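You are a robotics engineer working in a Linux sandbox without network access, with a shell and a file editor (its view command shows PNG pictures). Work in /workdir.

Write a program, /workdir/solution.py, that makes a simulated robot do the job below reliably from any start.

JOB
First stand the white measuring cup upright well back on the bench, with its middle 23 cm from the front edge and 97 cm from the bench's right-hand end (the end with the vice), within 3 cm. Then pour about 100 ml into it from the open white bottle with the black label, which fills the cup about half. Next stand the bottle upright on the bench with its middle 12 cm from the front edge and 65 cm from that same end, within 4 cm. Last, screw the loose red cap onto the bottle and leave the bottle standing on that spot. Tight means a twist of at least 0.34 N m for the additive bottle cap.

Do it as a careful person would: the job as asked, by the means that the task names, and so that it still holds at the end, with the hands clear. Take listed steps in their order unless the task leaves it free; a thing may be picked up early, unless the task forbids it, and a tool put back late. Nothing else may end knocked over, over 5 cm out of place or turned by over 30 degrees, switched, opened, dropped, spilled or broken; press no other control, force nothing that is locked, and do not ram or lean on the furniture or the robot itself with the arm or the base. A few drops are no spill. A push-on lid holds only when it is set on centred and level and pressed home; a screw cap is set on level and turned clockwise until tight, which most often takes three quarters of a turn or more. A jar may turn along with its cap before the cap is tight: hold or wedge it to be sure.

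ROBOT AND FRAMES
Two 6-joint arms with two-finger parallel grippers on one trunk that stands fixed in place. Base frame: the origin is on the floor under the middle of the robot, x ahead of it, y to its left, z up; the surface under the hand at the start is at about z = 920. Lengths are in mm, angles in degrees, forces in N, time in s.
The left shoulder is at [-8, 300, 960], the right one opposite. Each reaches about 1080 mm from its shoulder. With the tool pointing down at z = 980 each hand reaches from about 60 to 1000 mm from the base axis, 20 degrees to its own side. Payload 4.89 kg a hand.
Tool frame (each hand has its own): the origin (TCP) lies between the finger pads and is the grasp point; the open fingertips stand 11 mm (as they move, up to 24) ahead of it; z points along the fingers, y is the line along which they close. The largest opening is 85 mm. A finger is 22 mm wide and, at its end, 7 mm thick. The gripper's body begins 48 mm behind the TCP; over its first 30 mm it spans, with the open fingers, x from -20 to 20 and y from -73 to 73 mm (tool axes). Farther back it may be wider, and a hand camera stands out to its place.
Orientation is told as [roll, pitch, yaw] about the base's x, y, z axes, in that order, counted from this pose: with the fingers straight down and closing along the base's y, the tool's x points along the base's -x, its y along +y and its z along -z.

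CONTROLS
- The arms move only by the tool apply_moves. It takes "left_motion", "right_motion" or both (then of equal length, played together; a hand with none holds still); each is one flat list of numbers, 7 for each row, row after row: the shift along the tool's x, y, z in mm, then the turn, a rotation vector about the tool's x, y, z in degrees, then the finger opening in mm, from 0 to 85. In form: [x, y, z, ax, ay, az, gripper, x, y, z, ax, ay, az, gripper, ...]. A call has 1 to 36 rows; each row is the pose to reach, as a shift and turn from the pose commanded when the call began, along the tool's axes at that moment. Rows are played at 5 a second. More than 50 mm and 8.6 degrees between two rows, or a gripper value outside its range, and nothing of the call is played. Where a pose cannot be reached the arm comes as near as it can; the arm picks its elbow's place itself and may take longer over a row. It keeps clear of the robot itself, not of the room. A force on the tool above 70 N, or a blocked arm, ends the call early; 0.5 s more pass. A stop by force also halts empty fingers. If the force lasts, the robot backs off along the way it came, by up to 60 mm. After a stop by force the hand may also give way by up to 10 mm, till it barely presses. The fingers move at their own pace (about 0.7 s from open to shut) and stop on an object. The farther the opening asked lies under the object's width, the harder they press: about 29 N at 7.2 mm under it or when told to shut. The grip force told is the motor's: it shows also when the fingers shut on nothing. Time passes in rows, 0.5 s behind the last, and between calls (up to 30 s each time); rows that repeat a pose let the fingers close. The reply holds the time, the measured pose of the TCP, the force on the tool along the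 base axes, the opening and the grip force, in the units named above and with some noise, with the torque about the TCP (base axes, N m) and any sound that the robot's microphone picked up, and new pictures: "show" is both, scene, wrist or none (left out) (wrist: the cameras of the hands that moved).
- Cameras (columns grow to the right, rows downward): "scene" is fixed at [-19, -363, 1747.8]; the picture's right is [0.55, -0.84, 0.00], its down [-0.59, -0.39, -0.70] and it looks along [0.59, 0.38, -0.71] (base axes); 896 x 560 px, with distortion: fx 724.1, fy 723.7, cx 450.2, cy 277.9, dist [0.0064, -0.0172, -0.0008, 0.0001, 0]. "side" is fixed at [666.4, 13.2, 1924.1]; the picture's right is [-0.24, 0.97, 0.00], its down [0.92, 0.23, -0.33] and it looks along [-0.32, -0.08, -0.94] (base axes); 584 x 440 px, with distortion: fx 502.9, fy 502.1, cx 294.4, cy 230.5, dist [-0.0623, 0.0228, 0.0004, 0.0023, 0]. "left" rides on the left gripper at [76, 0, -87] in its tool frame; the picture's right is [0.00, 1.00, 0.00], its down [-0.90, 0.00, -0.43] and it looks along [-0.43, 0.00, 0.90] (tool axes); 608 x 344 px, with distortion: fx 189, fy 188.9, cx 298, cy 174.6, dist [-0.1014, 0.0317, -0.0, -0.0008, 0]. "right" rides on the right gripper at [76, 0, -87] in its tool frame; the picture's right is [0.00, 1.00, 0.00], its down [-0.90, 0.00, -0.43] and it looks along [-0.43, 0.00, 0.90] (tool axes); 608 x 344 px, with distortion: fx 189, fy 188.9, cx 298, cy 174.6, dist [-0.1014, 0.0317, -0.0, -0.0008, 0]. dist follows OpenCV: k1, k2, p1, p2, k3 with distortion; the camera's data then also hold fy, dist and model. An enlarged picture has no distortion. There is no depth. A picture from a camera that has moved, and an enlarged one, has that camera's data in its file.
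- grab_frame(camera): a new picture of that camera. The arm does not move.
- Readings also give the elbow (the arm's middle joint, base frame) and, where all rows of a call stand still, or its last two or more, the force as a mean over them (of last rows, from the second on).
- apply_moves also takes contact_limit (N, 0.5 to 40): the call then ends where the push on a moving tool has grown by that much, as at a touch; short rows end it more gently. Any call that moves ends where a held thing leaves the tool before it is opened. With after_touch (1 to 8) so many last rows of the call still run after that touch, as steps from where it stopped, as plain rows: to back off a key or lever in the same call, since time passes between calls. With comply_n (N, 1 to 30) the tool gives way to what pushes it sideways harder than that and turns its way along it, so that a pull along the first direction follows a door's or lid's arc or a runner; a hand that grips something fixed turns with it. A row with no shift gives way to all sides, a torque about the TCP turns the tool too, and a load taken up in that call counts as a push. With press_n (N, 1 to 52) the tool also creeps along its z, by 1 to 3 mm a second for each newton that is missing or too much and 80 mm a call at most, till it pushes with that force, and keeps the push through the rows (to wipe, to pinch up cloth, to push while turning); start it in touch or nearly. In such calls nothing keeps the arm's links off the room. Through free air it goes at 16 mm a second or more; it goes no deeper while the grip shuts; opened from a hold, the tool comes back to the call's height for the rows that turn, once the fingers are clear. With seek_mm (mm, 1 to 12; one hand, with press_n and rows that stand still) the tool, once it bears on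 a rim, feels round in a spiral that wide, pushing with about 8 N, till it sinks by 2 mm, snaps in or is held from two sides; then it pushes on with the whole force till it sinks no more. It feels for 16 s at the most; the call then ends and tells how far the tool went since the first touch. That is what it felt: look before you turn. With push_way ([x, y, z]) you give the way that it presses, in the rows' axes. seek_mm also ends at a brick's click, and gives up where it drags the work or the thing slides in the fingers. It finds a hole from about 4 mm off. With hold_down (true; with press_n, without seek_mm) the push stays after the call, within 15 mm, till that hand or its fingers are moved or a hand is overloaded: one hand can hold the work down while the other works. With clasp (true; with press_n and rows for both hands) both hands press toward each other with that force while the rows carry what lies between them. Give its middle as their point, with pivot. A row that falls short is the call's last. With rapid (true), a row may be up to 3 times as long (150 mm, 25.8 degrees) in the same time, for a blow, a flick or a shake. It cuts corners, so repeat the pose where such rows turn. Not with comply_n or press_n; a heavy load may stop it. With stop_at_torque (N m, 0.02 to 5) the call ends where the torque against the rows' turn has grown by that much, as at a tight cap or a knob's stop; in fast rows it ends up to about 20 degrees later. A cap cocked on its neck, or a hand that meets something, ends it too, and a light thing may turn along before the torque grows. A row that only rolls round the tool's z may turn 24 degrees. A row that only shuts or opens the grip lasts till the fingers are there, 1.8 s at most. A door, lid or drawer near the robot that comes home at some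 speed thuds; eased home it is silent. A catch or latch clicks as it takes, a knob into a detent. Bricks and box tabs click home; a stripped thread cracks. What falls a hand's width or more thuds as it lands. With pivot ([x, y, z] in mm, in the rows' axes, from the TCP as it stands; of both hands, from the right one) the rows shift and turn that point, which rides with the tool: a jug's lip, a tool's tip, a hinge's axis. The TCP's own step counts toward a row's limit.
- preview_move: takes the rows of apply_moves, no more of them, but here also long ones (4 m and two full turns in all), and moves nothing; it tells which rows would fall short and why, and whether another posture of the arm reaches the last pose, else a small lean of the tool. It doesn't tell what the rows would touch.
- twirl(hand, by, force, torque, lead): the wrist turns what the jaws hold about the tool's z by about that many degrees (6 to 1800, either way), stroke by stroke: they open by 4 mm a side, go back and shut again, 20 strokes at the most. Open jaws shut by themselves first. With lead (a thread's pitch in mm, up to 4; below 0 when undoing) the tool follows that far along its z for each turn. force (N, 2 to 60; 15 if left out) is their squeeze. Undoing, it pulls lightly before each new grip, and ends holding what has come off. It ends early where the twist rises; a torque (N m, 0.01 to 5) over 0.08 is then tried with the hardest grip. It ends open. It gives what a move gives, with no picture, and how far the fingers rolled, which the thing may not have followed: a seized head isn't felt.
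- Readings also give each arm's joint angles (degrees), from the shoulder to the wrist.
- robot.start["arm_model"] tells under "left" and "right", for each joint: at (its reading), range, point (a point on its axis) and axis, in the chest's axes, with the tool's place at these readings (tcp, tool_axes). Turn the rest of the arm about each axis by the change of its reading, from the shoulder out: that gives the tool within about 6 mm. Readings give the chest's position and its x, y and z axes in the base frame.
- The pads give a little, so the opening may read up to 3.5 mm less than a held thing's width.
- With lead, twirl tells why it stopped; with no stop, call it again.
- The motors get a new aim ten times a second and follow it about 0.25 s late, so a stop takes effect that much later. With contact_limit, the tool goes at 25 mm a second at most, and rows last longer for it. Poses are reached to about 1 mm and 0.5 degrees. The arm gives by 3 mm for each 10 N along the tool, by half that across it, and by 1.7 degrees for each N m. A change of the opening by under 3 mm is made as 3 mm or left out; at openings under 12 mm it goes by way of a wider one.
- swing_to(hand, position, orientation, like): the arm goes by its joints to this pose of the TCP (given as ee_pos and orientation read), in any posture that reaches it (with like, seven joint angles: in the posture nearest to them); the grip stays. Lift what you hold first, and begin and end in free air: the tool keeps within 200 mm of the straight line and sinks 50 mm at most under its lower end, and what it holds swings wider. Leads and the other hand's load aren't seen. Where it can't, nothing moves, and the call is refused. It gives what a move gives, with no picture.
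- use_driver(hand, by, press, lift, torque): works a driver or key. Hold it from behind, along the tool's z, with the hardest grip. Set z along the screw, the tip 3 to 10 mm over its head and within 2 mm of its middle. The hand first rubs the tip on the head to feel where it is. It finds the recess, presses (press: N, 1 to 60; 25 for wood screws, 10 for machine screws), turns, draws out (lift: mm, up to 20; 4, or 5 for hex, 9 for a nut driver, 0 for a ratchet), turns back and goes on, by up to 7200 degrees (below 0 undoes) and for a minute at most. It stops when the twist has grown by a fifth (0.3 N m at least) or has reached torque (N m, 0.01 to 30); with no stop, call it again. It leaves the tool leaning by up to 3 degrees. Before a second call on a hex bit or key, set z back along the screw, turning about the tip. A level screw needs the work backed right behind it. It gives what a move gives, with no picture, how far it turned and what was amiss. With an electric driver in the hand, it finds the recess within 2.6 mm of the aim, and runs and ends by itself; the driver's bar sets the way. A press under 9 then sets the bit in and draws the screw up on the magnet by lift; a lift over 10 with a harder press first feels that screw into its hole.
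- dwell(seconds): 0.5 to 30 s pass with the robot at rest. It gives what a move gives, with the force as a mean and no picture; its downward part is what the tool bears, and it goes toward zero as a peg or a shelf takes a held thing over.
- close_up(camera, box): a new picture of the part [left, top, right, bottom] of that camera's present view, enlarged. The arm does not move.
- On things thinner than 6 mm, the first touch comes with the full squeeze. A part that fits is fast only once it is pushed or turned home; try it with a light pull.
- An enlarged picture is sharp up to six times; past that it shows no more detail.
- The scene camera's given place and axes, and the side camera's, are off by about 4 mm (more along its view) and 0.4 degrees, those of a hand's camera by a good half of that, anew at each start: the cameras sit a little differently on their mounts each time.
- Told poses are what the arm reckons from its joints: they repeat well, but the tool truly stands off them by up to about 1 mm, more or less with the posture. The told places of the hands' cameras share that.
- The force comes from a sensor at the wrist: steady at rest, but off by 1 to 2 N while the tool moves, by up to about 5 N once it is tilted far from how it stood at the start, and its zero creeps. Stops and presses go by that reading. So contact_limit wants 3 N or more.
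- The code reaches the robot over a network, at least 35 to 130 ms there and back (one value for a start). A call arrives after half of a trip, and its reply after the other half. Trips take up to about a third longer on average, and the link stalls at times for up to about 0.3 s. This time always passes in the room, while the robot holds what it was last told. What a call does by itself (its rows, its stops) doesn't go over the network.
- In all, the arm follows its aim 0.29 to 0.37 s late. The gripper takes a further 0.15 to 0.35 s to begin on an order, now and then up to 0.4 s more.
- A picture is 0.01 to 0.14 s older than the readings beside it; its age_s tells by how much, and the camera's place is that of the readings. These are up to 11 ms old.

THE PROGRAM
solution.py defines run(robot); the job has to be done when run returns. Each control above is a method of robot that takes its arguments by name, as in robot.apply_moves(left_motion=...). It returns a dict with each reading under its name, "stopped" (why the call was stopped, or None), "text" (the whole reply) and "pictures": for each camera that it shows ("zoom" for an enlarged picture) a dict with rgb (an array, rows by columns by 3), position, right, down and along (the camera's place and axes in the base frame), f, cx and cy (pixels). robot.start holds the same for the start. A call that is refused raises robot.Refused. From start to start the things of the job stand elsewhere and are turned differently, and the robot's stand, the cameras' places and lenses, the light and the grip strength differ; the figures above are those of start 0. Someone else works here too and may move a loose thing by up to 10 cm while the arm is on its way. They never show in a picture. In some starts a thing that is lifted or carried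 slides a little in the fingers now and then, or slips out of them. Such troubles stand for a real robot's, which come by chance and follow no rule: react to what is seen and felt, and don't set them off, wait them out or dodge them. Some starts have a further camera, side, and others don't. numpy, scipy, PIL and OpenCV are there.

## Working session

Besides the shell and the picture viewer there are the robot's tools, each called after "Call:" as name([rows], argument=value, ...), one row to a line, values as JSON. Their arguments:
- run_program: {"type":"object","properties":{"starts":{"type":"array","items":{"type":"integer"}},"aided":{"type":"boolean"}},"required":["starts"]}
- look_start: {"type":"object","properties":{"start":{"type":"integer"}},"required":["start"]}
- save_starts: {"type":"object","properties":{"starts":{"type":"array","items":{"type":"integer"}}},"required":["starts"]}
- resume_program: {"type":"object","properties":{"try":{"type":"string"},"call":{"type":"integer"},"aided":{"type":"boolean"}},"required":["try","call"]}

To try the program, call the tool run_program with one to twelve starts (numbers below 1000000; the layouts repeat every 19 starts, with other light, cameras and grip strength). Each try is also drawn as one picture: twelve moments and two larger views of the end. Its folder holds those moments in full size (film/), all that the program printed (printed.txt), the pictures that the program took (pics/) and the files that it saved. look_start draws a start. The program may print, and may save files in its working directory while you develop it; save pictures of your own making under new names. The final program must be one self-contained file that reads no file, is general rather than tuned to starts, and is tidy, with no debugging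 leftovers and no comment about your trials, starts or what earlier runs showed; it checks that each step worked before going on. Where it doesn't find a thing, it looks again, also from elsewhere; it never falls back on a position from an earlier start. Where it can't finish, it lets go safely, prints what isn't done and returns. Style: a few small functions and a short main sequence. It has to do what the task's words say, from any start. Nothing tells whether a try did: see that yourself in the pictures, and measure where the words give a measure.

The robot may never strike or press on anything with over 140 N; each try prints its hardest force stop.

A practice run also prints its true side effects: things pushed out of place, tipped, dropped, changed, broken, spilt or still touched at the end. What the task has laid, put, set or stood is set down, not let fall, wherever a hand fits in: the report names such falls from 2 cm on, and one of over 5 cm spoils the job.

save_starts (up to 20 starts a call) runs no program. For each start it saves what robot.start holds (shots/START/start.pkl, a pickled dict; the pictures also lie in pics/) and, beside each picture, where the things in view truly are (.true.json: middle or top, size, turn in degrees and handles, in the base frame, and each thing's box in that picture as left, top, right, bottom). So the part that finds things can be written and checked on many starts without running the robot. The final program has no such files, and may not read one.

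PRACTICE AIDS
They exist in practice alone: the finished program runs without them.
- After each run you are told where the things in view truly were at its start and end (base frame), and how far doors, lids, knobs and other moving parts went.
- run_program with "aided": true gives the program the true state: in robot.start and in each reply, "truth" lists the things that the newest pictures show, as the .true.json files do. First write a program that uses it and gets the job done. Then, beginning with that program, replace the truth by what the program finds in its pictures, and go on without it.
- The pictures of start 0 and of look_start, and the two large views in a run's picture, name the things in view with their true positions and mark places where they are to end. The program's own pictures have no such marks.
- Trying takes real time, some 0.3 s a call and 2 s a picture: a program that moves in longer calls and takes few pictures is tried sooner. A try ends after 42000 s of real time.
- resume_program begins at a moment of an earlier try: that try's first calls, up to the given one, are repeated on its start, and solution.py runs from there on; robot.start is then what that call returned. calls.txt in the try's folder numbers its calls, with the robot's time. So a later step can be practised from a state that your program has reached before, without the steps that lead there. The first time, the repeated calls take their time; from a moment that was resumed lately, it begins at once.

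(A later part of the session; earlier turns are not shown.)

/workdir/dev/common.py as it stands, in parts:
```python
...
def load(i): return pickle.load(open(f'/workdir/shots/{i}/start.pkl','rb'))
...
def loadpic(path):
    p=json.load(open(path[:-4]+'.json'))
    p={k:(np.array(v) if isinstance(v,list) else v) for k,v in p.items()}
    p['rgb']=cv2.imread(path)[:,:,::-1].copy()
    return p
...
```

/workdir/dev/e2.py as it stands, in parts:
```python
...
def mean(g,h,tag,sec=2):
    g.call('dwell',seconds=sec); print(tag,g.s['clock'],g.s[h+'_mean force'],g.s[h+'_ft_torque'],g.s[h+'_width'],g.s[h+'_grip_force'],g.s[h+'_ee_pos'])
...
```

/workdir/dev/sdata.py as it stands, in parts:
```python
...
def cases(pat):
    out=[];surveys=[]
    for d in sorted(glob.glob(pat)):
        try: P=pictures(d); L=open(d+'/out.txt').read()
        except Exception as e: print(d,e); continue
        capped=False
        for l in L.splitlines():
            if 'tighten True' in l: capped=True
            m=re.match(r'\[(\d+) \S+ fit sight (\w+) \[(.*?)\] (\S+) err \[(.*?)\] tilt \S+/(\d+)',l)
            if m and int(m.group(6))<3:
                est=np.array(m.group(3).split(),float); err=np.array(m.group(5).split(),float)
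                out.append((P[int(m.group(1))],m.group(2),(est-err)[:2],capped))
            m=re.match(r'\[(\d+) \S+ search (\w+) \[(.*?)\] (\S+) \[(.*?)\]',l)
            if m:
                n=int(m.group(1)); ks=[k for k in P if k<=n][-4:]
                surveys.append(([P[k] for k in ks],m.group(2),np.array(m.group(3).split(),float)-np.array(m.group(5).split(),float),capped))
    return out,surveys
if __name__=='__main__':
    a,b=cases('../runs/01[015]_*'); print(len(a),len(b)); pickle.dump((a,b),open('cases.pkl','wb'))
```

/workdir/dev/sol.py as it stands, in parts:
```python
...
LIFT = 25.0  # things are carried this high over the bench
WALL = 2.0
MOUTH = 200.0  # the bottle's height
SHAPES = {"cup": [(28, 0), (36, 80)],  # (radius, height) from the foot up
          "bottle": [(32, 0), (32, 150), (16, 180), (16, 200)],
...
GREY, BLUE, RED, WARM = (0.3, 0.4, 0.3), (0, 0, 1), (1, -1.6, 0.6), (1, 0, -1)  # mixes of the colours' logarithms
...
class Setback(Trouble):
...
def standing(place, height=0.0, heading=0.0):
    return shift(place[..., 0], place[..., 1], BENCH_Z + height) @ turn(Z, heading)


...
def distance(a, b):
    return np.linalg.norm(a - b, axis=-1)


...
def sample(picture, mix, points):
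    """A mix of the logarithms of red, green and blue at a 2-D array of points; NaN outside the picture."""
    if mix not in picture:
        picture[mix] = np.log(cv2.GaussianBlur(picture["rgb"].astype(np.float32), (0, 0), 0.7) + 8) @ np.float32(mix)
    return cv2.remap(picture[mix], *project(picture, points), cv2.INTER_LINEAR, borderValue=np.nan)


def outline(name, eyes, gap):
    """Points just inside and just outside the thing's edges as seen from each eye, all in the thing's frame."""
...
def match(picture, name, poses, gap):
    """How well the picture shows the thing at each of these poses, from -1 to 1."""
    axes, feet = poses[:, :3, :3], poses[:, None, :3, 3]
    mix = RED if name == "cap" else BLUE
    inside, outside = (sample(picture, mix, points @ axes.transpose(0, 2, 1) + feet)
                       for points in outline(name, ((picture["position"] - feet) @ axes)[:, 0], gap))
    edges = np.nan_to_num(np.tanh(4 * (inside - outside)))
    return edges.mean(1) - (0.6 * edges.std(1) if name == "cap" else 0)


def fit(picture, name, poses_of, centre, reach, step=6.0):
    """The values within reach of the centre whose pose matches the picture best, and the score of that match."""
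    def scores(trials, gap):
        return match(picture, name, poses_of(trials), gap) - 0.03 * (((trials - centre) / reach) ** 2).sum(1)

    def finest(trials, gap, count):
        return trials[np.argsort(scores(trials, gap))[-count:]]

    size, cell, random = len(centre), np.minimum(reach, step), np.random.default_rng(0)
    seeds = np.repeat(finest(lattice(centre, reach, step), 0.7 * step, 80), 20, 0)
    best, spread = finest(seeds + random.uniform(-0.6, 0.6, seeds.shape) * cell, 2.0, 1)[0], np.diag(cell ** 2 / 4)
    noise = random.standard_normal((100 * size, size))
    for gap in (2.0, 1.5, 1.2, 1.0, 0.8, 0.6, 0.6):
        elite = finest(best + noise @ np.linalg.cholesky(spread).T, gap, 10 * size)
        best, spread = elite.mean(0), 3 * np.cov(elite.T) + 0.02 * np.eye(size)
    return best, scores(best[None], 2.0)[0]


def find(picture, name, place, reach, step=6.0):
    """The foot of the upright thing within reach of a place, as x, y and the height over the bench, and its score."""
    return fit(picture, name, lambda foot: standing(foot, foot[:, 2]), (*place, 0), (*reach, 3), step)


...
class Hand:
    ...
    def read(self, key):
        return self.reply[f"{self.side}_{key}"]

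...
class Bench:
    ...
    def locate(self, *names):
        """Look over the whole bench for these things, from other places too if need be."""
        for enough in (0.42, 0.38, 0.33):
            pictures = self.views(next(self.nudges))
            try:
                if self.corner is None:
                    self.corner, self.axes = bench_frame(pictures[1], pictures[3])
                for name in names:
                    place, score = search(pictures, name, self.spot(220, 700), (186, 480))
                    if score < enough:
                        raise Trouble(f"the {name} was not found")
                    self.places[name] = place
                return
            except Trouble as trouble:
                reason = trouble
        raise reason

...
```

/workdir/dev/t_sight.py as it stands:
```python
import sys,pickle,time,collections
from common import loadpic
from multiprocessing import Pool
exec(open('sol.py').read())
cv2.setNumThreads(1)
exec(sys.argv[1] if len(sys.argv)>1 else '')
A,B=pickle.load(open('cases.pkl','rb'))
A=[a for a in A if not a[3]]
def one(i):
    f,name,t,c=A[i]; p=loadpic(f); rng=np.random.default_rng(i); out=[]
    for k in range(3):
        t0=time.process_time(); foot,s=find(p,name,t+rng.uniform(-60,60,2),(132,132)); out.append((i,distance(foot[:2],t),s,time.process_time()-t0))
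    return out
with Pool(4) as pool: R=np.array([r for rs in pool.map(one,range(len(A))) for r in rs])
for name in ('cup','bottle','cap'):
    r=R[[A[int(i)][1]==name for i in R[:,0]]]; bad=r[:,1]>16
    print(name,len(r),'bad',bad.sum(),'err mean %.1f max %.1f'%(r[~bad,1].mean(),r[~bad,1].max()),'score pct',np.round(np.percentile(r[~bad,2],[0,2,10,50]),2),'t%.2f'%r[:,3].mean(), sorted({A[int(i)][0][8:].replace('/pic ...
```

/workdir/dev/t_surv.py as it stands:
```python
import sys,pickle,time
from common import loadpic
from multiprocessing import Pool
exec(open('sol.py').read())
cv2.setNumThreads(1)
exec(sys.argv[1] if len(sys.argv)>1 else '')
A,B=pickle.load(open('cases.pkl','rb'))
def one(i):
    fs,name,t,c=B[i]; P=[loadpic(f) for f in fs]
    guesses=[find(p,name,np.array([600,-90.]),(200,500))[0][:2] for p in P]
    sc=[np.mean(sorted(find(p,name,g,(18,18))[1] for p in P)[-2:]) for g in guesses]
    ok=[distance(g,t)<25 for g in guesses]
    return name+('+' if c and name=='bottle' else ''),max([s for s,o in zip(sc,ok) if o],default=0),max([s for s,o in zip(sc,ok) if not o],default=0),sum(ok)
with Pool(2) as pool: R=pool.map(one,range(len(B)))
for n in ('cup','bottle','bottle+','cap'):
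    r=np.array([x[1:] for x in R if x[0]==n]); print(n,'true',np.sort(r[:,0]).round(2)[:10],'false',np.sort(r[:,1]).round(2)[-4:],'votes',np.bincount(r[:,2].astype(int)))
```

View /workdir/pics/m.png

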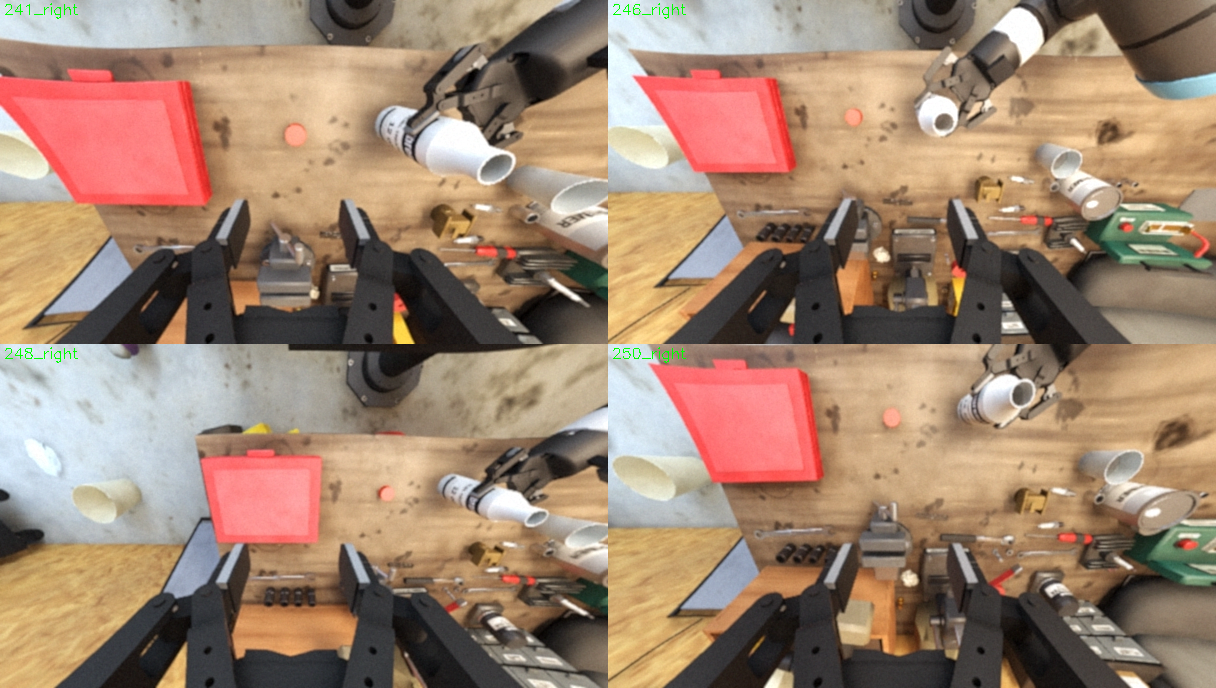

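```bash
cd /workdir/dev; sed -i "s#01\[015\]_\*#01[01578]_*#" sdata.py; python3 - <<'EOF'
s = open('sdata.py').read()
s = s.replace("ks=[k for k in P if k<=n][-4:]", "ks=[k for k in P if n-8<k<=n]; ks=ks if m.group(2)!='cap' or n<10 else ks[-2:]")
open('sdata.py','w').write(s)
s = open('sol.py').read()
a = "    return best, scores(best[None], 2.0)[0]\n"
assert a in s
s = s.replace(a, '''    pixel = distance(poses_of(best[None])[0, :3, 3], picture["position"]) / picture["f"]
    return best, scores(best[None], max(2.0, KPIX * pixel))[0]
''').replace("WALL = 2.0\n", "WALL = 2.0\nKPIX = 1.5\n")
open('sol.py','w').write(s)
EOF
export OMP_NUM_THREADS=1 OPENBLAS_NUM_THREADS=1; python3 sdata.py; sed -i 's/^def one(i):/B=[b for b in B if not b[3]]\ndef one(i):/; s/.bottle+.,//' t_surv.py;  for k in 0 1.5 2.5; do echo K $k; python3 t_surv.py "KPIX=$k"; done
```

```text
641 127
K 0
cup true [0.46 0.51 0.54 0.54 0.54 0.56 0.56 0.57 0.57 0.59] false [0.34 0.35 0.35 0.4 ] votes [ 0  0  0 19 19]
bottle true [0.47 0.51 0.51 0.58 0.66 0.67 0.67 0.68 0.69 0.7 ] false [0.33 0.33 0.35 0.35] votes [ 0  0  2 22 10]
cap true [0.05 0.25 0.27 0.33 0.33 0.39 0.4  0.43 0.44 0.48] false [0.37 0.38 0.39 0.65] votes [ 0  2  7  8 20]
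K 1.5
cup true [0.58 0.61 0.64 0.64 0.68 0.68 0.69 0.7  0.7  0.7 ] false [0.41 0.41 0.44 0.44] votes [ 0  0  0 19 19]
bottle true [0.52 0.56 0.56 0.64 0.65 0.73 0.76 0.76 0.78 0.78] false [0.42 0.43 0.44 0.44] votes [ 0  0  2 22 10]
cap true [0.05 0.39 0.43 0.52 0.54 0.62 0.64 0.64 0.65 0.69] false [0.52 0.52 0.52 0.95] votes [ 0  2  7  8 20]
K 2.5
cup true [0.58 0.64 0.68 0.68 0.68 0.68 0.7  0.71 0.71 0.71] false [0.4  0.41 0.41 0.42] votes [ 0  0  0 19 19]
bottle true [0.52 0.55 0.55 0.56 0.66 0.69 0.76 0.77 0.77 0.78] false [0.46 0.47 0.47 0.5 ] votes [ 0  0  2 22 10]
cap true [-0.06  0.5   0.52  0.62  0.66  0.68  0.68  0.72  0.75  0.78] false [0.58 0.59 0.6  0.99] votes [ 0  2  7  8 20]
```

```bash
cd /workdir/dev; export OMP_NUM_THREADS=1; cat > t_cap.py <<'EOF'
import sys,pickle
from common import loadpic
exec(open('sol.py').read())
exec(sys.argv[1] if len(sys.argv)>1 else '')
A,B=pickle.load(open('cases.pkl','rb'))
for fs,name,t,c in B:
    if name!='cap' or c: continue
    P=[loadpic(f) for f in fs]
    G=[find(p,name,np.array([600,-90.]),(200,500))[0][:2] for p in P]
    S=[[find(p,name,g,(18,18))[1] for p in P] for g in G]
    sc=[np.mean(sorted(s)[-2:]) for s in S]; ok=[distance(g,t)<25 for g in G]
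    T=max([(s,i) for i,(s,o) in enumerate(zip(sc,ok)) if o],default=(0,0)); F=max([(s,i) for i,(s,o) in enumerate(zip(sc,ok)) if not o],default=(0,0))
    if T[0]<0.66 or F[0]>0.45: print(fs[0][8:].replace('/pics',''),t.round(),'true',np.round(S[T[1]],2),'false',G[F[1]].round() if F[0] else '',np.round(S[F[1]],2) if F[0] else '')
EOF
python3 t_cap.py
```

```text
010_start40/002_right.png [ 520. -300.] true [ 0.75  0.52 -0.04  0.12] false [ 633. -499.] [ 0.28  0.37  0.62 -0.  ]
010_start41/002_right.png [ 520. -300.] true [0.84 0.75 0.27 0.61] false [ 634. -494.] [ 0.22  0.41  0.61 -0.  ]
010_start44/002_right.png [ 520. -300.] true [0.84 0.82 0.09 0.31] false [ 639. -494.] [ 0.27  0.45  0.59 -0.  ]
011_start21/002_right.png [ 520. -300.] true [0.76 0.76 0.07 0.06] false [ 632. -492.] [ 0.25  0.38  0.64 -0.  ]
011_start37/002_right.png [ 520. -300.] true [0.64 0.35 0.57 0.64] false [ 638. -492.] [ 0.21  0.31  0.65 -0.  ]
015_start37/002_right.png [ 520. -300.] true [0.64 0.35 0.57 0.66] false [ 640. -492.] [ 0.21  0.32  0.72 -0.  ]
015_start48/002_right.png [ 520. -350.] true [0.94 0.94 0.59 0.01] false [ 636. -551.] [ 0.26  0.41  0.62 -0.  ]
015_start52/002_right.png [ 520. -350.] true [ 0.71  0.74 -0.06 -0.04] false [ 637. -549.] [ 0.35  0.4   0.61 -0.  ]
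017_start55/002_right.png [ 520. -300.] true [ 0.92  0.92  0.05 -0.08] false [822. 207.] [0.9  0.99 0.84 0.9 ]
017_start60/002_right.png [ 520. -300.] true [0.86 0.82 0.32 0.58] false [ 636. -490.] [ 0.26  0.46  0.58 -0.  ]
017_start63/002_right.png [ 520. -300.] true [0.7  0.54 0.04 0.29] false [ 635. -501.] [ 0.21  0.34  0.67 -0.  ]
017_start63/017_left.png [ 520. -300.] true [0.44 0.34] false [ 639. -503.] [ 0.67 -0.  ]
017_start63/027_left.png [ 520. -300.] true [-0.07  0.17] false [ 634. -499.] [ 0.67 -0.  ]
018_start66/002_right.png [ 520. -300.] true [0.62 0.34 0.76 0.49] false [ 648. -489.] [ 0.27  0.33  0.6  -0.  ]
018_start66/246_right.png [ 520. -300.] true [0.56 0.52] false  
018_start66/250_right.png [ 520. -300.] true [0.54 0.32] false  
018_start66/255_right.png [ 520. -300.] true [0.62 0.42] false  
```

```bash
cd /workdir/dev; export OMP_NUM_THREADS=1; python3 - <<'EOF'
s = open('sdata.py').read()
s = s.replace("ks=ks if m.group(2)!='cap' or n<10 else ks[-2:]", "ks=ks if m.group(2)!='cap' or n<40 else ks[-2:]")
open('sdata.py','w').write(s)
EOF
python3 sdata.py; cat > t_cap2.py <<'EOF'
import sys,pickle
from common import loadpic
exec(open('sol.py').read())
A,B=pickle.load(open('cases.pkl','rb'))
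def edges(p,foot,gap):
    P=standing(foot,foot[2]); i,o=(sample(p,RED,q+P[:3,3]) for q in outline('cap',(p['position']-P[:3,3])[None],gap)); return np.nan_to_num(i-o)[0]
D=[]
for fs,name,t,c in B:
    if name!='cap' or c: continue
    P=[loadpic(f) for f in fs]
    G=[t]+[g for g in (find(p,name,t+(80,230),(186,480))[0][:2] for p in P) if distance(g,t)>25]+[t+(117,-195)]
    D.append((fs[0],[[{k:edges(p,f,max(2,k*distance(p['position'],np.array([*f[:2],920]))/p['f'])) for k in (1,1.5,2,2.5)} for p in P for f in [find(p,name,g,(18,18))[0]]] for g in G]))
pickle.dump(D,open('cap.pkl','wb'))
EOF
python3 t_cap2.py; cat > t_cap3.py <<'EOF'
import pickle,numpy as np
D=pickle.load(open('cap.pkl','rb'))
for k in (1.5,2,2.5):
  for nm,fn in (('m-.6s',lambda e:e.mean()-.6*e.std()),('m-1.2s',lambda e:e.mean()-1.2*e.std()),('low30',lambda e:np.sort(e)[:len(e)*3//10].mean())):
    for top in (2,1):
        T=[];F=[]
        for f,G in D:
            s=[np.mean(sorted(fn(np.tanh(4*v[k])) for v in g)[-top:]) for g in G]; T.append(s[0]); F.append(max(s[1:]))
        print(k,nm,top,'true',np.sort(T)[:5].round(2),'false',np.sort(F)[-3:].round(2),'margin %.2f'%np.min(np.array(T)-F))
EOF
python3 t_cap3.py
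```

```text
641 127
1.5 m-.6s 2 true [0.43 0.52 0.54 0.57 0.62] false [0.55 0.55 0.57] margin 0.04
1.5 m-.6s 1 true [0.54 0.56 0.62 0.64 0.66] false [0.67 0.69 0.72] margin -0.06
1.5 m-1.2s 2 true [0.33 0.44 0.47 0.48 0.56] false [0.34 0.35 0.36] margin 0.16
1.5 m-1.2s 1 true [0.52 0.53 0.6  0.63 0.63] false [0.48 0.51 0.55] margin 0.07
1.5 low30 2 true [0.37 0.48 0.5  0.51 0.57] false [0.32 0.32 0.33] margin 0.21
1.5 low30 1 true [0.51 0.53 0.6  0.62 0.62] false [0.5  0.54 0.6 ] margin 0.03
2 m-.6s 2 true [0.49 0.58 0.62 0.66 0.66] false [0.58 0.59 0.6 ] margin 0.10
2 m-.6s 1 true [0.63 0.64 0.7  0.71 0.71] false [0.71 0.72 0.74] margin -0.03
2 m-1.2s 2 true [0.4  0.51 0.56 0.58 0.59] false [0.37 0.39 0.41] margin 0.22
2 m-1.2s 1 true [0.61 0.62 0.68 0.7  0.7 ] false [0.54 0.55 0.58] margin 0.12
2 low30 2 true [0.44 0.55 0.58 0.59 0.63] false [0.36 0.37 0.37] margin 0.26
2 low30 1 true [0.6  0.62 0.68 0.7  0.7 ] false [0.59 0.6  0.64] margin 0.06
2.5 m-.6s 2 true [0.52 0.62 0.66 0.68 0.68] false [0.61 0.61 0.61] margin 0.09
2.5 m-.6s 1 true [0.68 0.69 0.73 0.75 0.75] false [0.73 0.76 0.76] margin -0.01
2.5 m-1.2s 2 true [0.43 0.55 0.61 0.62 0.62] false [0.42 0.42 0.42] margin 0.21
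2.5 m-1.2s 1 true [0.66 0.67 0.72 0.74 0.74] false [0.56 0.61 0.62] margin 0.13
2.5 low30 2 true [0.47 0.59 0.63 0.66 0.66] false [0.4  0.4  0.41] margin 0.27
2.5 low30 1 true [0.66 0.67 0.72 0.74 0.74] false [0.62 0.67 0.68] margin 0.06
```

```bash
cd /workdir/dev; export OMP_NUM_THREADS=1 OPENBLAS_NUM_THREADS=1; python3 - <<'EOF'
s = open('sol.py').read()
def rep(a, b):
    global s
    assert s.count(a) == 1, (s.count(a), a)
    s = s.replace(a, b)
rep("KPIX = 1.5\n", "")
rep("max(2.0, KPIX * pixel)", "2 * max(pixel, 1)")
rep('(0.6 * edges.std(1) if name == "cap" else 0)', '(edges.std(1) if name == "cap" else 0)')
rep("for enough in (0.42, 0.38, 0.33):", "for enough in (0.5, 0.45, 0.35):")
open('sol.py', 'w').write(s)
t = open('t_sight.py').read()
t = t.replace("for k in range(3):", "for k in range(1):")
t += '''
far=np.array([loadpic(A[int(i)][0])['position'][2]>1240 for i in R[:,0]])
for name in ('cup','bottle','cap'):
    m=np.array([A[int(i)][1]==name for i in R[:,0]]); print(name,'far',np.sort(R[m&far,2])[:6].round(2),'near',np.sort(R[m&~far,2])[:6].round(2))
'''
open('t_sight.py','w').write(t)
EOF
python3 t_sight.py; python3 t_surv.py
```

```text
cup 228 bad 0 err mean 1.9 max 15.7 score pct [0.52 0.61 0.68 0.79] t0.10 []
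bottle 292 bad 0 err mean 2.9 max 9.0 score pct [0.36 0.38 0.46 0.66] t0.10 []
cap 84 bad 0 err mean 3.1 max 6.2 score pct [0.4  0.62 0.74 0.9 ] t0.05 []
cup far [0.52 0.63 0.65 0.66 0.68 0.7 ] near [0.57 0.58 0.59 0.6  0.61 0.62]
bottle far [0.47 0.48 0.52 0.52 0.54 0.54] near [0.36 0.37 0.37 0.37 0.38 0.38]
cap far [0.58 0.64 0.7  0.71 0.74 0.74] near [0.4  0.66 0.67 0.74 0.74 0.75]
cup true [0.58 0.63 0.67 0.67 0.69 0.69 0.7  0.71 0.71 0.71] false [0.41 0.41 0.42 0.42] votes [ 0  0  0 19 19]
bottle true [0.52 0.55 0.56 0.56 0.65 0.73 0.74 0.77 0.78 0.78] false [0.44 0.44 0.45 0.46] votes [ 0  0  2 22 10]
cap true [0.42 0.53 0.58 0.61 0.61 0.66 0.67 0.68 0.73 0.74] false [0.42 0.43 0.44 0.44] votes [ 0  1  6 10 20]
```

```bash
cd /workdir; ls; ls runs | tail -8; wc -l dev/sol.py; cat dev/hook.py dev/hook_w.py
```

```text
dev
pics
runs
shots
solution.py
start0
017_start58
017_start60
017_start62
017_start63
018_start53
018_start64
018_start65
018_start66
826 dev/sol.py


# ---- dev hook
import sys, os, pickle, time, traceback
np.set_printoptions(precision=1, suppress=True, linewidth=200)
START = int(os.getcwd().split('start')[-1]) if 'start' in os.getcwd() else -1
NAMES = {'measuring cup': 'cup', 'additive bottle': 'bottle', 'additive bottle cap': 'cap'}
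class Spy:
    def __init__(s, r): s.r, s.start, s.Refused, s.n, s.clock, s.W, s.last = r, r.start, r.Refused, 0, 0, {}, r.start
    def __getattr__(s, name):
        def call(**k):
            out = getattr(s.r, name)(**k); s.n += 1; s.clock = out.get('clock', s.clock)
            if 'clock' in out: s.last = out
            for t in out.get('truth', []):
                if t['name'] in NAMES: s.W[NAMES[t['name']]] = (np.array(t['centre']), t['tilt'])
            if out.get('stopped'): log('STOP', name, out['stopped'][:70], out.get('fingers rolled', ''), out['right_ee_pos'][2])
            return out
        return call
def log(*a): print(f'[{SPY.n} {SPY.clock:.1f}]', *a, flush=True)
_fit, _vol, _run, _tip, _route = fit, Gauge.volume, run, tip, route
def fit(pictures, name, poses_of, centre, reach, step=6.0):
    t = time.process_time(); v, s = _fit(pictures, name, poses_of, centre, reach, step); t = time.process_time() - t
    P = poses_of(v[None])[0]; base = 'bottle' if name == 'neck' else name; e = ''
    if base in SPY.W:
        c = (P @ [0, 0, {'cup': 40, 'bottle': 100, 'cap': 9}[base], 1])[:3]
        e = f'err {c - SPY.W[base][0]} tilt {np.degrees(np.arccos(min(P[2,2],1))):.1f}/{SPY.W[base][1]}'
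    who = sys._getframe(1).f_code.co_name
    if who in ('find', 'fit_load'): who = sys._getframe(2).f_code.co_name
    if who in ('search', '<genexpr>', '<listcomp>'): return v, s
    log('fit', who, name, v, f'{s:.2f}', e, f't{t:.2f}'); return v, s
def _volume(self):
    v = _vol(self); log(f'vol {v:.1f}', int(self.running)); return v
Gauge.volume = _volume
def weigh(tag):
    r = SPY.dwell(seconds=1.0); log('weigh', tag, r['right_ft_force'])
def tip(hand, cup, end):
    log(f'tip {end:.1f}')
    _tip(hand, cup, end)
def route(*a):
    t = time.process_time(); r = _route(*a); log('route', np.array(r).tolist() and np.round(r).tolist(), f't{time.process_time()-t:.2f}'); return r
_search = search
def search(p, name, *a):
    v, s = _search(p, name, *a); log('search', name, v, f'{s:.2f}', v - SPY.W[name][0][:2] if name in SPY.W else ''); return v, s
_tighten = tighten
def tighten(hand, neck):
    r = _tighten(hand, neck); hand.look(); log('tighten', r, SPY.W['cap'][0] - SPY.W['bottle'][0] if SPY.W else ''); return r
def run(robot):
    global SPY
    SPY = Spy(robot); out = sys.stdout; sys.stdout = open('out.txt', 'w'); t = time.time()
    try: _run(SPY)
    except Exception: traceback.print_exc(file=sys.stdout)
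    log('end wall', round(time.time() - t)); sys.stdout = out
    print(''.join(l for l in open('out.txt') if not l.startswith('['))[-500:], 'sim', SPY.clock, 'wall', round(time.time() - t))

def fz(): return SPY.dwell(seconds=3.0)['right_ft_force'][2]
_grip, _carry, _lower, _let_go = Hand.grip, Hand.carry, lower, let_go
def grip(self, name, *a):
    if self.side == 'right' and name == 'bottle': self.zero = fz()
    _grip(self, name, *a)
def carry(self, *a):
    _carry(self, *a)
    if getattr(self, 'zero', None) is not None: print('weight at pick %.2f' % (self.zero - fz())); self.zero = None
def let_go(bench, hand, name):
    w = hand.side == 'right' and hand.load == 'bottle'
    if w: f = fz()
    _let_go(bench, hand, name)
    if w: print('weight at set-down %.2f' % (fz() - f))
Hand.grip, Hand.carry = grip, carry
```

```bash
cd /workdir; sed -n 1,430p dev/sol.py
```

```text
"""Stand the measuring cup on its spot, pour 100 ml into it, stand the bottle on its spot and cap it.

Poses are 4 x 4 matrices in the base frame, in mm. A thing's pose has its origin in the middle of its foot and z
along its axis. Things are found by matching their outlines in the pictures of the hand cameras.
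"""
import itertools

import cv2
import numpy as np
from scipy.sparse.csgraph import dijkstra
from scipy.spatial.transform import Rotation

BENCH_Z = 920.0
TRAVEL_Z = 1300.0
SPOTS = {"cup": (230, 970), "bottle": (120, 650)}  # from the front edge and from the right-hand end
PORTION = 100.0  # ml
TIGHT = 0.5  # N m
LIFT = 25.0  # things are carried this high over the bench
WALL = 2.0
MOUTH = 200.0  # the bottle's height
SHAPES = {"cup": [(28, 0), (36, 80)],  # (radius, height) from the foot up
          "bottle": [(32, 0), (32, 150), (16, 180), (16, 200)],
          "neck": [(16, 180), (16, 200)],
          "cap": [(18.2, 0), (18.2, 17)]}
GRASP_HEIGHT = {"cup": 60, "bottle": 100, "cap": 24}
JAWS = {"cup": (85, 64), "bottle": (85, 0), "cap": (60, 0)}  # open and shut
MAY_SLIDE = {"cup": 15, "bottle": 20, "cap": 12}
PLAY = {"cup": (12, 4, 27, 9), "bottle": (30, 4, 12, 9), "cap": (6, 4, 9, 0.5)}  # tool x, y, z, and degrees
WAY_IN = {"cup": [(0, 190), (0, 110), (0, 65), (0, 0)],  # (back, up) from the grasp
          "bottle": [(105, 210), (105, 0), (60, 0), (0, 0)],
          "cap": [(0, 230), (0, 120), (0, 55)]}
GREY, BLUE, RED, WARM = (0.3, 0.4, 0.3), (0, 0, 1), (1, -1.6, 0.6), (1, 0, -1)  # mixes of the colours' logarithms
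X, Y, Z = np.eye(3)
DOWN = np.diag([-1.0, 1.0, -1.0, 1.0])
LEVEL = np.array([[0.0, 0, 1, 0], [0, -1, 0, 0], [1, 0, 0, 0], [0, 0, 0, 1]])


class Trouble(Exception):
    """A step cannot be finished."""


class Setback(Trouble):
    """Something went amiss that letting go and beginning again may mend."""


# Geometry

def shift(x=0.0, y=0.0, z=0.0):
    offsets = np.stack(np.broadcast_arrays(x, y, z), -1)
    pose = np.tile(np.eye(4), offsets.shape[:-1] + (1, 1))
    pose[..., :3, 3] = offsets
    return pose


def turn(axis, degrees):
    pose = shift(np.zeros_like(degrees))
    pose[..., :3, :3] = Rotation.from_rotvec(np.multiply.outer(degrees, axis), degrees=True).as_matrix()
    return pose


def rotation_vector(pose):
    return Rotation.from_matrix(pose[:3, :3]).as_rotvec(degrees=True)


def standing(place, height=0.0, heading=0.0):
    return shift(place[..., 0], place[..., 1], BENCH_Z + height) @ turn(Z, heading)


def radius_at(name, height):
    return np.interp(height, *np.transpose(SHAPES[name])[::-1])


def ring(radius, height, angle):
    radius, height, angle = np.broadcast_arrays(radius, height, angle)
    return np.stack([radius * np.cos(angle), radius * np.sin(angle), height], -1)


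def lattice(centre, reach, step):
    axes = [middle + np.arange(-int(far / step), int(far / step) + 1) * step for middle, far in zip(centre, reach)]
    return np.stack(np.meshgrid(*axes), -1).reshape(-1, len(axes))


def distance(a, b):
    return np.linalg.norm(a - b, axis=-1)


def joint_angles(side, pose):
    """The arm's joint angles for a pose, with the wrist above a level tool; None where it is out of reach."""
    mirror = np.array([1, 1 if side == "right" else -1, 1])
    x, _, z, position = (pose[:3].T * mirror)
    wrist = position - 242 * z - (60, -420, 960)
    if np.hypot(*wrist[:2]) < 160:
        return None
    heading = np.arctan2(wrist[1], wrist[0]) - np.arcsin(134 / np.hypot(*wrist[:2]))
    ahead = np.array([np.cos(heading), np.sin(heading), 0])
    across = np.cross(Z, ahead)
    link = np.cross(z, across) * (1 if z[2] < -0.7 else -1)
    link /= np.linalg.norm(link)
    out, up = (wrist - 100 * link) @ ahead, (wrist - 100 * link)[2]
    bend = (out ** 2 + up ** 2 - 425 ** 2 - 392 ** 2) / (2 * 425 * 392)
    if abs(bend) > 0.97:
        return None
    elbow = np.arccos(bend)
    shoulder = np.arctan2(out, up) - np.arctan2(392 * np.sin(elbow), 425 + 392 * bend)
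    pitch = (shoulder + elbow + np.arctan2(link[2], link @ ahead) + 1.3) % (2 * np.pi) - 1.3
    swivel = np.arctan2(z @ np.cross(across, link), z @ across)
    roll = np.arctan2(np.cross(x, link) @ z, -link @ x)
    angles = np.degrees([heading, shoulder, 0, elbow, pitch, swivel, roll])
    return angles if 20 < abs(angles[5]) < 165 and abs(angles[6]) < 170 else None


# Seeing

def project(picture, points):
    """Pixels of base-frame points; far outside the picture for points that the camera cannot see."""
    axes = np.stack([picture["right"], picture["down"], picture["along"]], 1)
    x, y, z = np.moveaxis((points - picture["position"]) @ axes, -1, 0)
    x, y = x / np.maximum(z, 1), y / np.maximum(z, 1)
    k1, k2, p1, p2, k3 = picture.get("dist", np.zeros(5))
    rr = np.minimum(x * x + y * y, 6)
    gain = 1 + rr * (k1 + rr * (k2 + rr * k3))
    u = (x * gain + 2 * p1 * x * y + p2 * (rr + 2 * x * x)) * picture["f"] + picture["cx"]
    v = (y * gain + 2 * p2 * x * y + p1 * (rr + 2 * y * y)) * picture.get("fy", picture["f"]) + picture["cy"]
    return np.where((z > 1) & (rr < 6), u, -1000).astype(np.float32), v.astype(np.float32)


def sample(picture, mix, points):
    """A mix of the logarithms of red, green and blue at a 2-D array of points; NaN outside the picture."""
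    if mix not in picture:
        picture[mix] = np.log(cv2.GaussianBlur(picture["rgb"].astype(np.float32), (0, 0), 0.7) + 8) @ np.float32(mix)
    return cv2.remap(picture[mix], *project(picture, points), cv2.INTER_LINEAR, borderValue=np.nan)


def outline(name, eyes, gap):
    """Points just inside and just outside the thing's edges as seen from each eye, all in the thing's frame."""
    profile = SHAPES[name]
    bearing = np.arctan2(eyes[:, 1:2], eyes[:, :1])
    away, eye_z = np.hypot(eyes[:, :1], eyes[:, 1:2]) + 1e-6, eyes[:, 2:]
    edges, halves = [], []
    for (r0, z0), (r1, z1) in zip(profile, profile[1:]):
        halves.append(np.arccos(np.clip((r0 + (r1 - r0) / (z1 - z0) * (eye_z - z0)) / away, -1, 1)))
        steps = np.linspace(0.05, 0.95, int(np.clip((z1 - z0) / 5, 5, 14)))
        end_on = np.sin(halves[-1]) < 0.3  # seen from above, only the wider end stands out
        along, angle = np.where(end_on, r1 >= r0, steps), np.where(end_on, np.pi * steps, halves[-1])
        edges += [(r0 + (r1 - r0) * along, z0 + (z1 - z0) * along, bearing + side * angle, 0) for side in (-1, 1)]
    top, height = profile[-1]
    arc = np.linspace(-0.9, 0.9, 12 if name == "bottle" else 24)
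    if name != "neck":
        edges.append((*profile[0], bearing + arc[::2] * halves[0], -1))
    crest = np.where(eye_z > height, np.pi + arc * (np.pi - halves[-1]), arc * halves[-1])
    edges.append((top, height, bearing + crest, 1))
    sideways = np.clip(1 - np.abs(eye_z - height) / away, 0, 1)
    inside = [ring(r - gap, z - gap * end * sideways, angle) for r, z, angle, end in edges]
    outside = [ring(r + gap, z + gap * end * sideways, angle) for r, z, angle, end in edges]
    if name != "cap":
        round_rim = bearing + np.linspace(-np.pi, np.pi, len(arc) * 3 // 2, endpoint=False)
        inside.append(ring(top - WALL + min(gap, WALL / 2), height, round_rim))
        outside.append(ring(top - WALL - gap, height, round_rim))
    return np.concatenate(inside, 1), np.concatenate(outside, 1)


def match(picture, name, poses, gap):
    """How well the picture shows the thing at each of these poses, from -1 to 1."""
    axes, feet = poses[:, :3, :3], poses[:, None, :3, 3]
    mix = RED if name == "cap" else BLUE
    inside, outside = (sample(picture, mix, points @ axes.transpose(0, 2, 1) + feet)
                       for points in outline(name, ((picture["position"] - feet) @ axes)[:, 0], gap))
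    edges = np.nan_to_num(np.tanh(4 * (inside - outside)))
    return edges.mean(1) - (edges.std(1) if name == "cap" else 0)


def fit(picture, name, poses_of, centre, reach, step=6.0):
    """The values within reach of the centre whose pose matches the picture best, and the score of that match."""
    def scores(trials, gap):
        return match(picture, name, poses_of(trials), gap) - 0.03 * (((trials - centre) / reach) ** 2).sum(1)

    def finest(trials, gap, count):
        return trials[np.argsort(scores(trials, gap))[-count:]]

    size, cell, random = len(centre), np.minimum(reach, step), np.random.default_rng(0)
    seeds = np.repeat(finest(lattice(centre, reach, step), 0.7 * step, 80), 20, 0)
    best, spread = finest(seeds + random.uniform(-0.6, 0.6, seeds.shape) * cell, 2.0, 1)[0], np.diag(cell ** 2 / 4)
    noise = random.standard_normal((100 * size, size))
    for gap in (2.0, 1.5, 1.2, 1.0, 0.8, 0.6, 0.6):
        elite = finest(best + noise @ np.linalg.cholesky(spread).T, gap, 10 * size)
        best, spread = elite.mean(0), 3 * np.cov(elite.T) + 0.02 * np.eye(size)
    pixel = distance(poses_of(best[None])[0, :3, 3], picture["position"]) / picture["f"]
    return best, scores(best[None], 2 * max(pixel, 1))[0]


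def find(picture, name, place, reach, step=6.0):
    """The foot of the upright thing within reach of a place, as x, y and the height over the bench, and its score."""
    return fit(picture, name, lambda foot: standing(foot, foot[:, 2]), (*place, 0), (*reach, 3), step)


def pinpoint(picture, name, place, height=0.0):
    """The place of a small thing seen from close above: where the line of sight to it meets its known height."""
    foot, score = fit(picture, name, lambda at: standing(at, height + at[:, 2]), (*place, 0), (15, 15, 9), 3)
    if score < 0.3:
        raise Setback(f"the {name} was not seen where it should be")
    ray = foot + (BENCH_Z + height + SHAPES[name][-1][1] - 7) * Z - picture["position"]
    return (foot - ray * foot[2] / ray[2])[:2]


def search(pictures, name, centre, reach):
    """Of the places that the single pictures suggest, the one that two of them bear out best, and its score."""
    guesses = [find(picture, name, centre, reach)[0][:2] for picture in pictures]
    scores = [np.mean(sorted(find(picture, name, guess, (18, 18))[1] for picture in pictures)[-2:])
              for guess in guesses]
    return guesses[np.argmax(scores)], max(scores)


def wood_steps(picture, xs, ys):
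    """Steps from the cool floor to the warm wood, along x and along y, on a grid in the bench's plane."""
    x, y = np.meshgrid(xs, ys, indexing="ij")
    warmth = np.minimum(sample(picture, WARM, np.stack([x, y, np.full(x.shape, BENCH_Z)], -1)), 0.55)
    return [np.nan_to_num(np.tanh(5 * (np.roll(warmth, -3, axis) - np.roll(warmth, 3, axis)))) for axis in (0, 1)]


def clear_peak(scores, places):
    if scores.max() < 0.25:
        raise Trouble("the bench's edges were not found")
    weights = np.maximum(scores - 0.7 * scores.max(), 0) * (np.abs(places - places[np.argmax(scores)]) < 10)
    return np.average(places, weights=weights)


def front_edge(picture, y):
    xs = np.arange(200.0, 640.0, 1.5)
    return np.array([clear_peak(wood_steps(picture, xs, np.arange(y - 120, y + 120, 1.5))[0].mean(1), xs), y])


def bench_frame(right_view, left_view):
    """The bench's front right corner, and its directions to the back and to the left."""
    near, far = front_edge(right_view, -600), front_edge(left_view, 300)
    ys = np.arange(-1100.0, -450.0, 1.5)
    along_x, along_y = wood_steps(right_view, near[0] + np.arange(-6, 40, 1.5), ys)
    edge_begins = np.convolve(along_x[3:6].mean(0), np.repeat([1, -1], 60) / 60, "same")
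    end = clear_peak(along_y[8:].mean(0) * np.maximum(edge_begins, 0), ys)
    left = (far - near) / distance(far, near)
    return near + left * (end - near[1]), np.array([[left[1], -left[0]], left])


def strongest_seam(gains):
    """The row, column by column, of the gently winding line that gathers most gain, and its mean gain."""
    rows, bends = np.arange(len(gains)), np.arange(-2, 3)[:, None]
    sources = np.clip(rows + bends, 0, len(gains) - 1)
    total, trail = np.zeros(len(gains)), []
    for column in gains.T:
        options = total[sources] - 0.015 * np.abs(bends)
        trail.append(sources[options.argmax(0), rows])
        total = options.max(0) + column
    seam = [total.argmax()]
    for came_from in trail[:0:-1]:
        seam.append(came_from[seam[-1]])
    return np.array(seam[::-1]), total.max() / len(seam)


class Gauge:
    """Reads the cup's content from the line below which the liquid darkens the far inner wall."""
    HEIGHTS = np.arange(8.0, 74.0, 0.5)

    def __init__(self, hand, place):
        self.hand, self.place, self.running = hand, place, False
        self.lookout = shift(46, 120) @ standing(place, 180) @ DOWN
        picture = self.look()
        foot, score = find(picture, "cup", place, (12, 12), 3)
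        self.cup, self.valid = standing(foot, foot[2]), score > 0.4
        bearing = np.arctan2(*(place - picture["position"][:2])[::-1]) + np.radians(np.arange(-60, 61, 2))
        heights = self.HEIGHTS[:, None]
        self.wall = ring(radius_at("cup", heights) - WALL, heights, bearing) + self.cup[:3, 3]
        self.empty = sample(picture, GREY, self.wall)

    def look(self):
        if distance(self.hand.pose[:3, 3], self.lookout[:3, 3]) > 10:
            self.hand.move(self.lookout)
            self.hand.move(*[self.lookout] * 4)
        return self.hand.close_up(standing(self.place, 50)[:3, 3], 60)

    def volume(self):
        """The millilitres in the cup. Also notes whether it is still there, and whether drops or a stream show."""
        picture = self.look()
        self.valid &= match(picture, "cup", self.cup[None], 1.5)[0] > 0.25
        change = np.nan_to_num(sample(picture, GREY, self.wall) - self.empty)
        specks = np.abs(change - cv2.blur(change, (9, 9)))[:-30]
        self.running = np.mean(specks > 0.1) > 0.003
        change = cv2.blur(change, (3, 2))
        seam, strength = strongest_seam(np.clip(change[4:] - change[:-4], -0.02, 0.08))
        depth = np.median(self.HEIGHTS[seam + 2]) - WALL if self.valid and strength > 0.042 else 0.0
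        self.dbg = (seam, strength, np.mean(specks > 0.1))
        return np.pi * (radius_at("cup", WALL + depth / 2) - WALL) ** 2 * depth / 1000


# Moving

class Hand:
    """One arm with its gripper and camera, and what it holds."""

    def __init__(self, robot, side):
        self.robot, self.side, self.reply = robot, side, robot.start
        self.lens = dict(robot.start["pictures"][side])
        self.mount = np.linalg.inv(self.pose) @ self.camera_pose()
        self.opening, self.load = 85, None
        self.hold = self.first_hold = self.first_look = None

    def camera_pose(self):
        return np.vstack([np.transpose([self.lens[key] for key in ("right", "down", "along", "position")]), np.eye(4)[3]])

    def read(self, key):
        return self.reply[f"{self.side}_{key}"]

    @property
    def pose(self):
        roll, pitch, yaw = self.read("orientation")
        return shift(*self.read("ee_pos")) @ turn(Z, yaw) @ turn(Y, pitch) @ turn(X, roll) @ DOWN

    @property
    def is_level(self):
        return self.pose[2, 2] > -0.7

    def move(self, *goals, speed=240.0, exact=True, **options):
        """Go through the goals in straight legs. Only a contact limit may end this early; tells whether it did."""
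        origin, poses = self.pose, []
        for start, goal in zip((origin, *goals), goals):
            step = np.linalg.inv(start) @ goal
            spin = rotation_vector(step)
            count = int(max(np.linalg.norm(step[:3, 3]) * 5 / speed, np.linalg.norm(spin) / 8)) + 1
            poses += [start @ shift(*step[:3, 3] * part) @ turn(spin, part) for part in np.arange(1, count + 1) / count]
        for first in range(0, len(poses), 36):
            steps = [np.linalg.inv(origin) @ pose for pose in poses[first:first + 36]]
            rows = [float(value) for step in steps for value in (*step[:3, 3], *rotation_vector(step), self.opening)]
            self.reply = self.robot.apply_moves(**{f"{self.side}_motion": rows}, **options)
            stop = self.reply["stopped"]
            if stop and "as was asked" in stop:
                return True
            if stop:
                raise Setback(f"the {self.side} hand was stopped: {stop}")
            origin = origin @ steps[-1]
        miss = np.linalg.inv(self.pose) @ goals[-1]
        if exact and (np.linalg.norm(miss[:3, 3]) > 15 or np.linalg.norm(rotation_vector(miss)) > 6):
            raise Setback(f"the {self.side} hand fell short of its aim")
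        return False

    def rise(self, height):
        """Go straight up to this height, or as near to it as the arm reaches."""
        if height > self.pose[2, 3] + 5:
            self.move(shift(z=height - self.pose[2, 3]) @ self.pose, exact=False)

    def reaches(self, pose):
        return joint_angles(self.side, pose) is not None

    def jaws(self, opening):
        self.opening = opening
        self.move(self.pose, self.pose)

    def park(self, attitude):
        """Go up and to the arm's own side, and there point the tool down or level."""
        self.rise(TRAVEL_Z)
        home = shift(470, 300 if self.side == "left" else -300, TRAVEL_Z)
        if self.is_level != (attitude is LEVEL):
            self.move(home @ (LEVEL if self.is_level else DOWN))
            self.reply = self.robot.swing_to(hand=self.side, position=home[:3, 3].tolist(),
                                             orientation=[180, 90, 0] if attitude is LEVEL else [0, 0, 0],
                                             like=joint_angles(self.side, home @ attitude).tolist())
        self.move(home @ attitude if attitude is LEVEL else shift(y=home[1, 3] * 0.6) @ home @ attitude)

    def look(self):
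        return self.robot.grab_frame(camera=self.side)["pictures"][self.side]

    def close_up(self, point, radius):
        camera = dict(self.lens, **dict(zip(("right", "down", "along", "position"), (self.pose @ self.mount)[:3].T)))
        pixel = np.array(project(camera, point))
        half = radius * camera["f"] / distance(point, camera["position"])
        box = np.clip([pixel - half, pixel + half], 0, camera["rgb"].shape[1::-1]).astype(int)
        return self.robot.close_up(camera=self.side, box=box.ravel().tolist())["pictures"]["zoom"]

    def view_of_grasp(self, name):
        return self.close_up((self.pose @ (0, 0, 14, 1))[:3], 32) if name in ("cap", "neck") else self.look()

    def grip(self, name, place, heading, height=0.0):
        """Shut the fingers on the thing that stands there, and note how it lies in them."""
        self.jaws(JAWS[name][1])
        if abs(self.read("width") + 1 - 2 * radius_at(name, GRASP_HEIGHT[name])) > 5:
            raise Setback(f"the fingers missed the {name}")
        picture = self.view_of_grasp(name)
        if name == "cap":
            place = pinpoint(picture, name, place, height)
        self.load = name
        self.hold = self.first_hold = np.linalg.inv(self.pose) @ standing(place, height, heading)
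        self.first_look = self.fit_load(picture, np.zeros(4))[0]

    def held(self, slide):
        """The load's pose in the tool's frame after it has slid between the pads and turned about their axis."""
        return shift(*np.moveaxis(slide[..., :3], -1, 0)) @ turn(Y, slide[..., 3]) @ self.first_hold

    def fit_load(self, picture, about):
        pose = self.pose
        return fit(picture, self.load, lambda slide: pose @ self.held(slide), about, PLAY[self.load], 3)

    def watch_load(self):
        look, score = self.fit_load(self.view_of_grasp(self.load), self.first_look)
        slide = look - self.first_look
        if score > 0.15:
            self.hold = self.held(slide)
        if score <= 0.15 or np.linalg.norm(slide[:3]) > MAY_SLIDE[self.load] or abs(slide[3]) > 9:
            raise Setback(f"the {self.load} slipped in the fingers")

    def tool_for(self, load_pose):
        return load_pose @ np.linalg.inv(self.hold)

    def carry(self, load_pose, speed=120.0):
        self.move(self.tool_for(load_pose), speed=speed)
        self.watch_load()


class Bench:
    """The two hands, and what they have seen: the bench's frame and where its things stand."""

    def __init__(self, robot):
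        self.left, self.right = Hand(robot, "left"), Hand(robot, "right")
        self.corner, self.axes, self.places = None, None, {}
        self.nudges = itertools.cycle((0, -50, 40))

    def spot(self, back, left):
        return self.corner + np.array([back, left]) @ self.axes

    def in_place(self, name, tolerance=12):
        return distance(self.places[name], self.spot(*SPOTS[name])) < tolerance

    def views(self, nudge):
        """Pictures from high over the bench, by each free hand that points down."""
```

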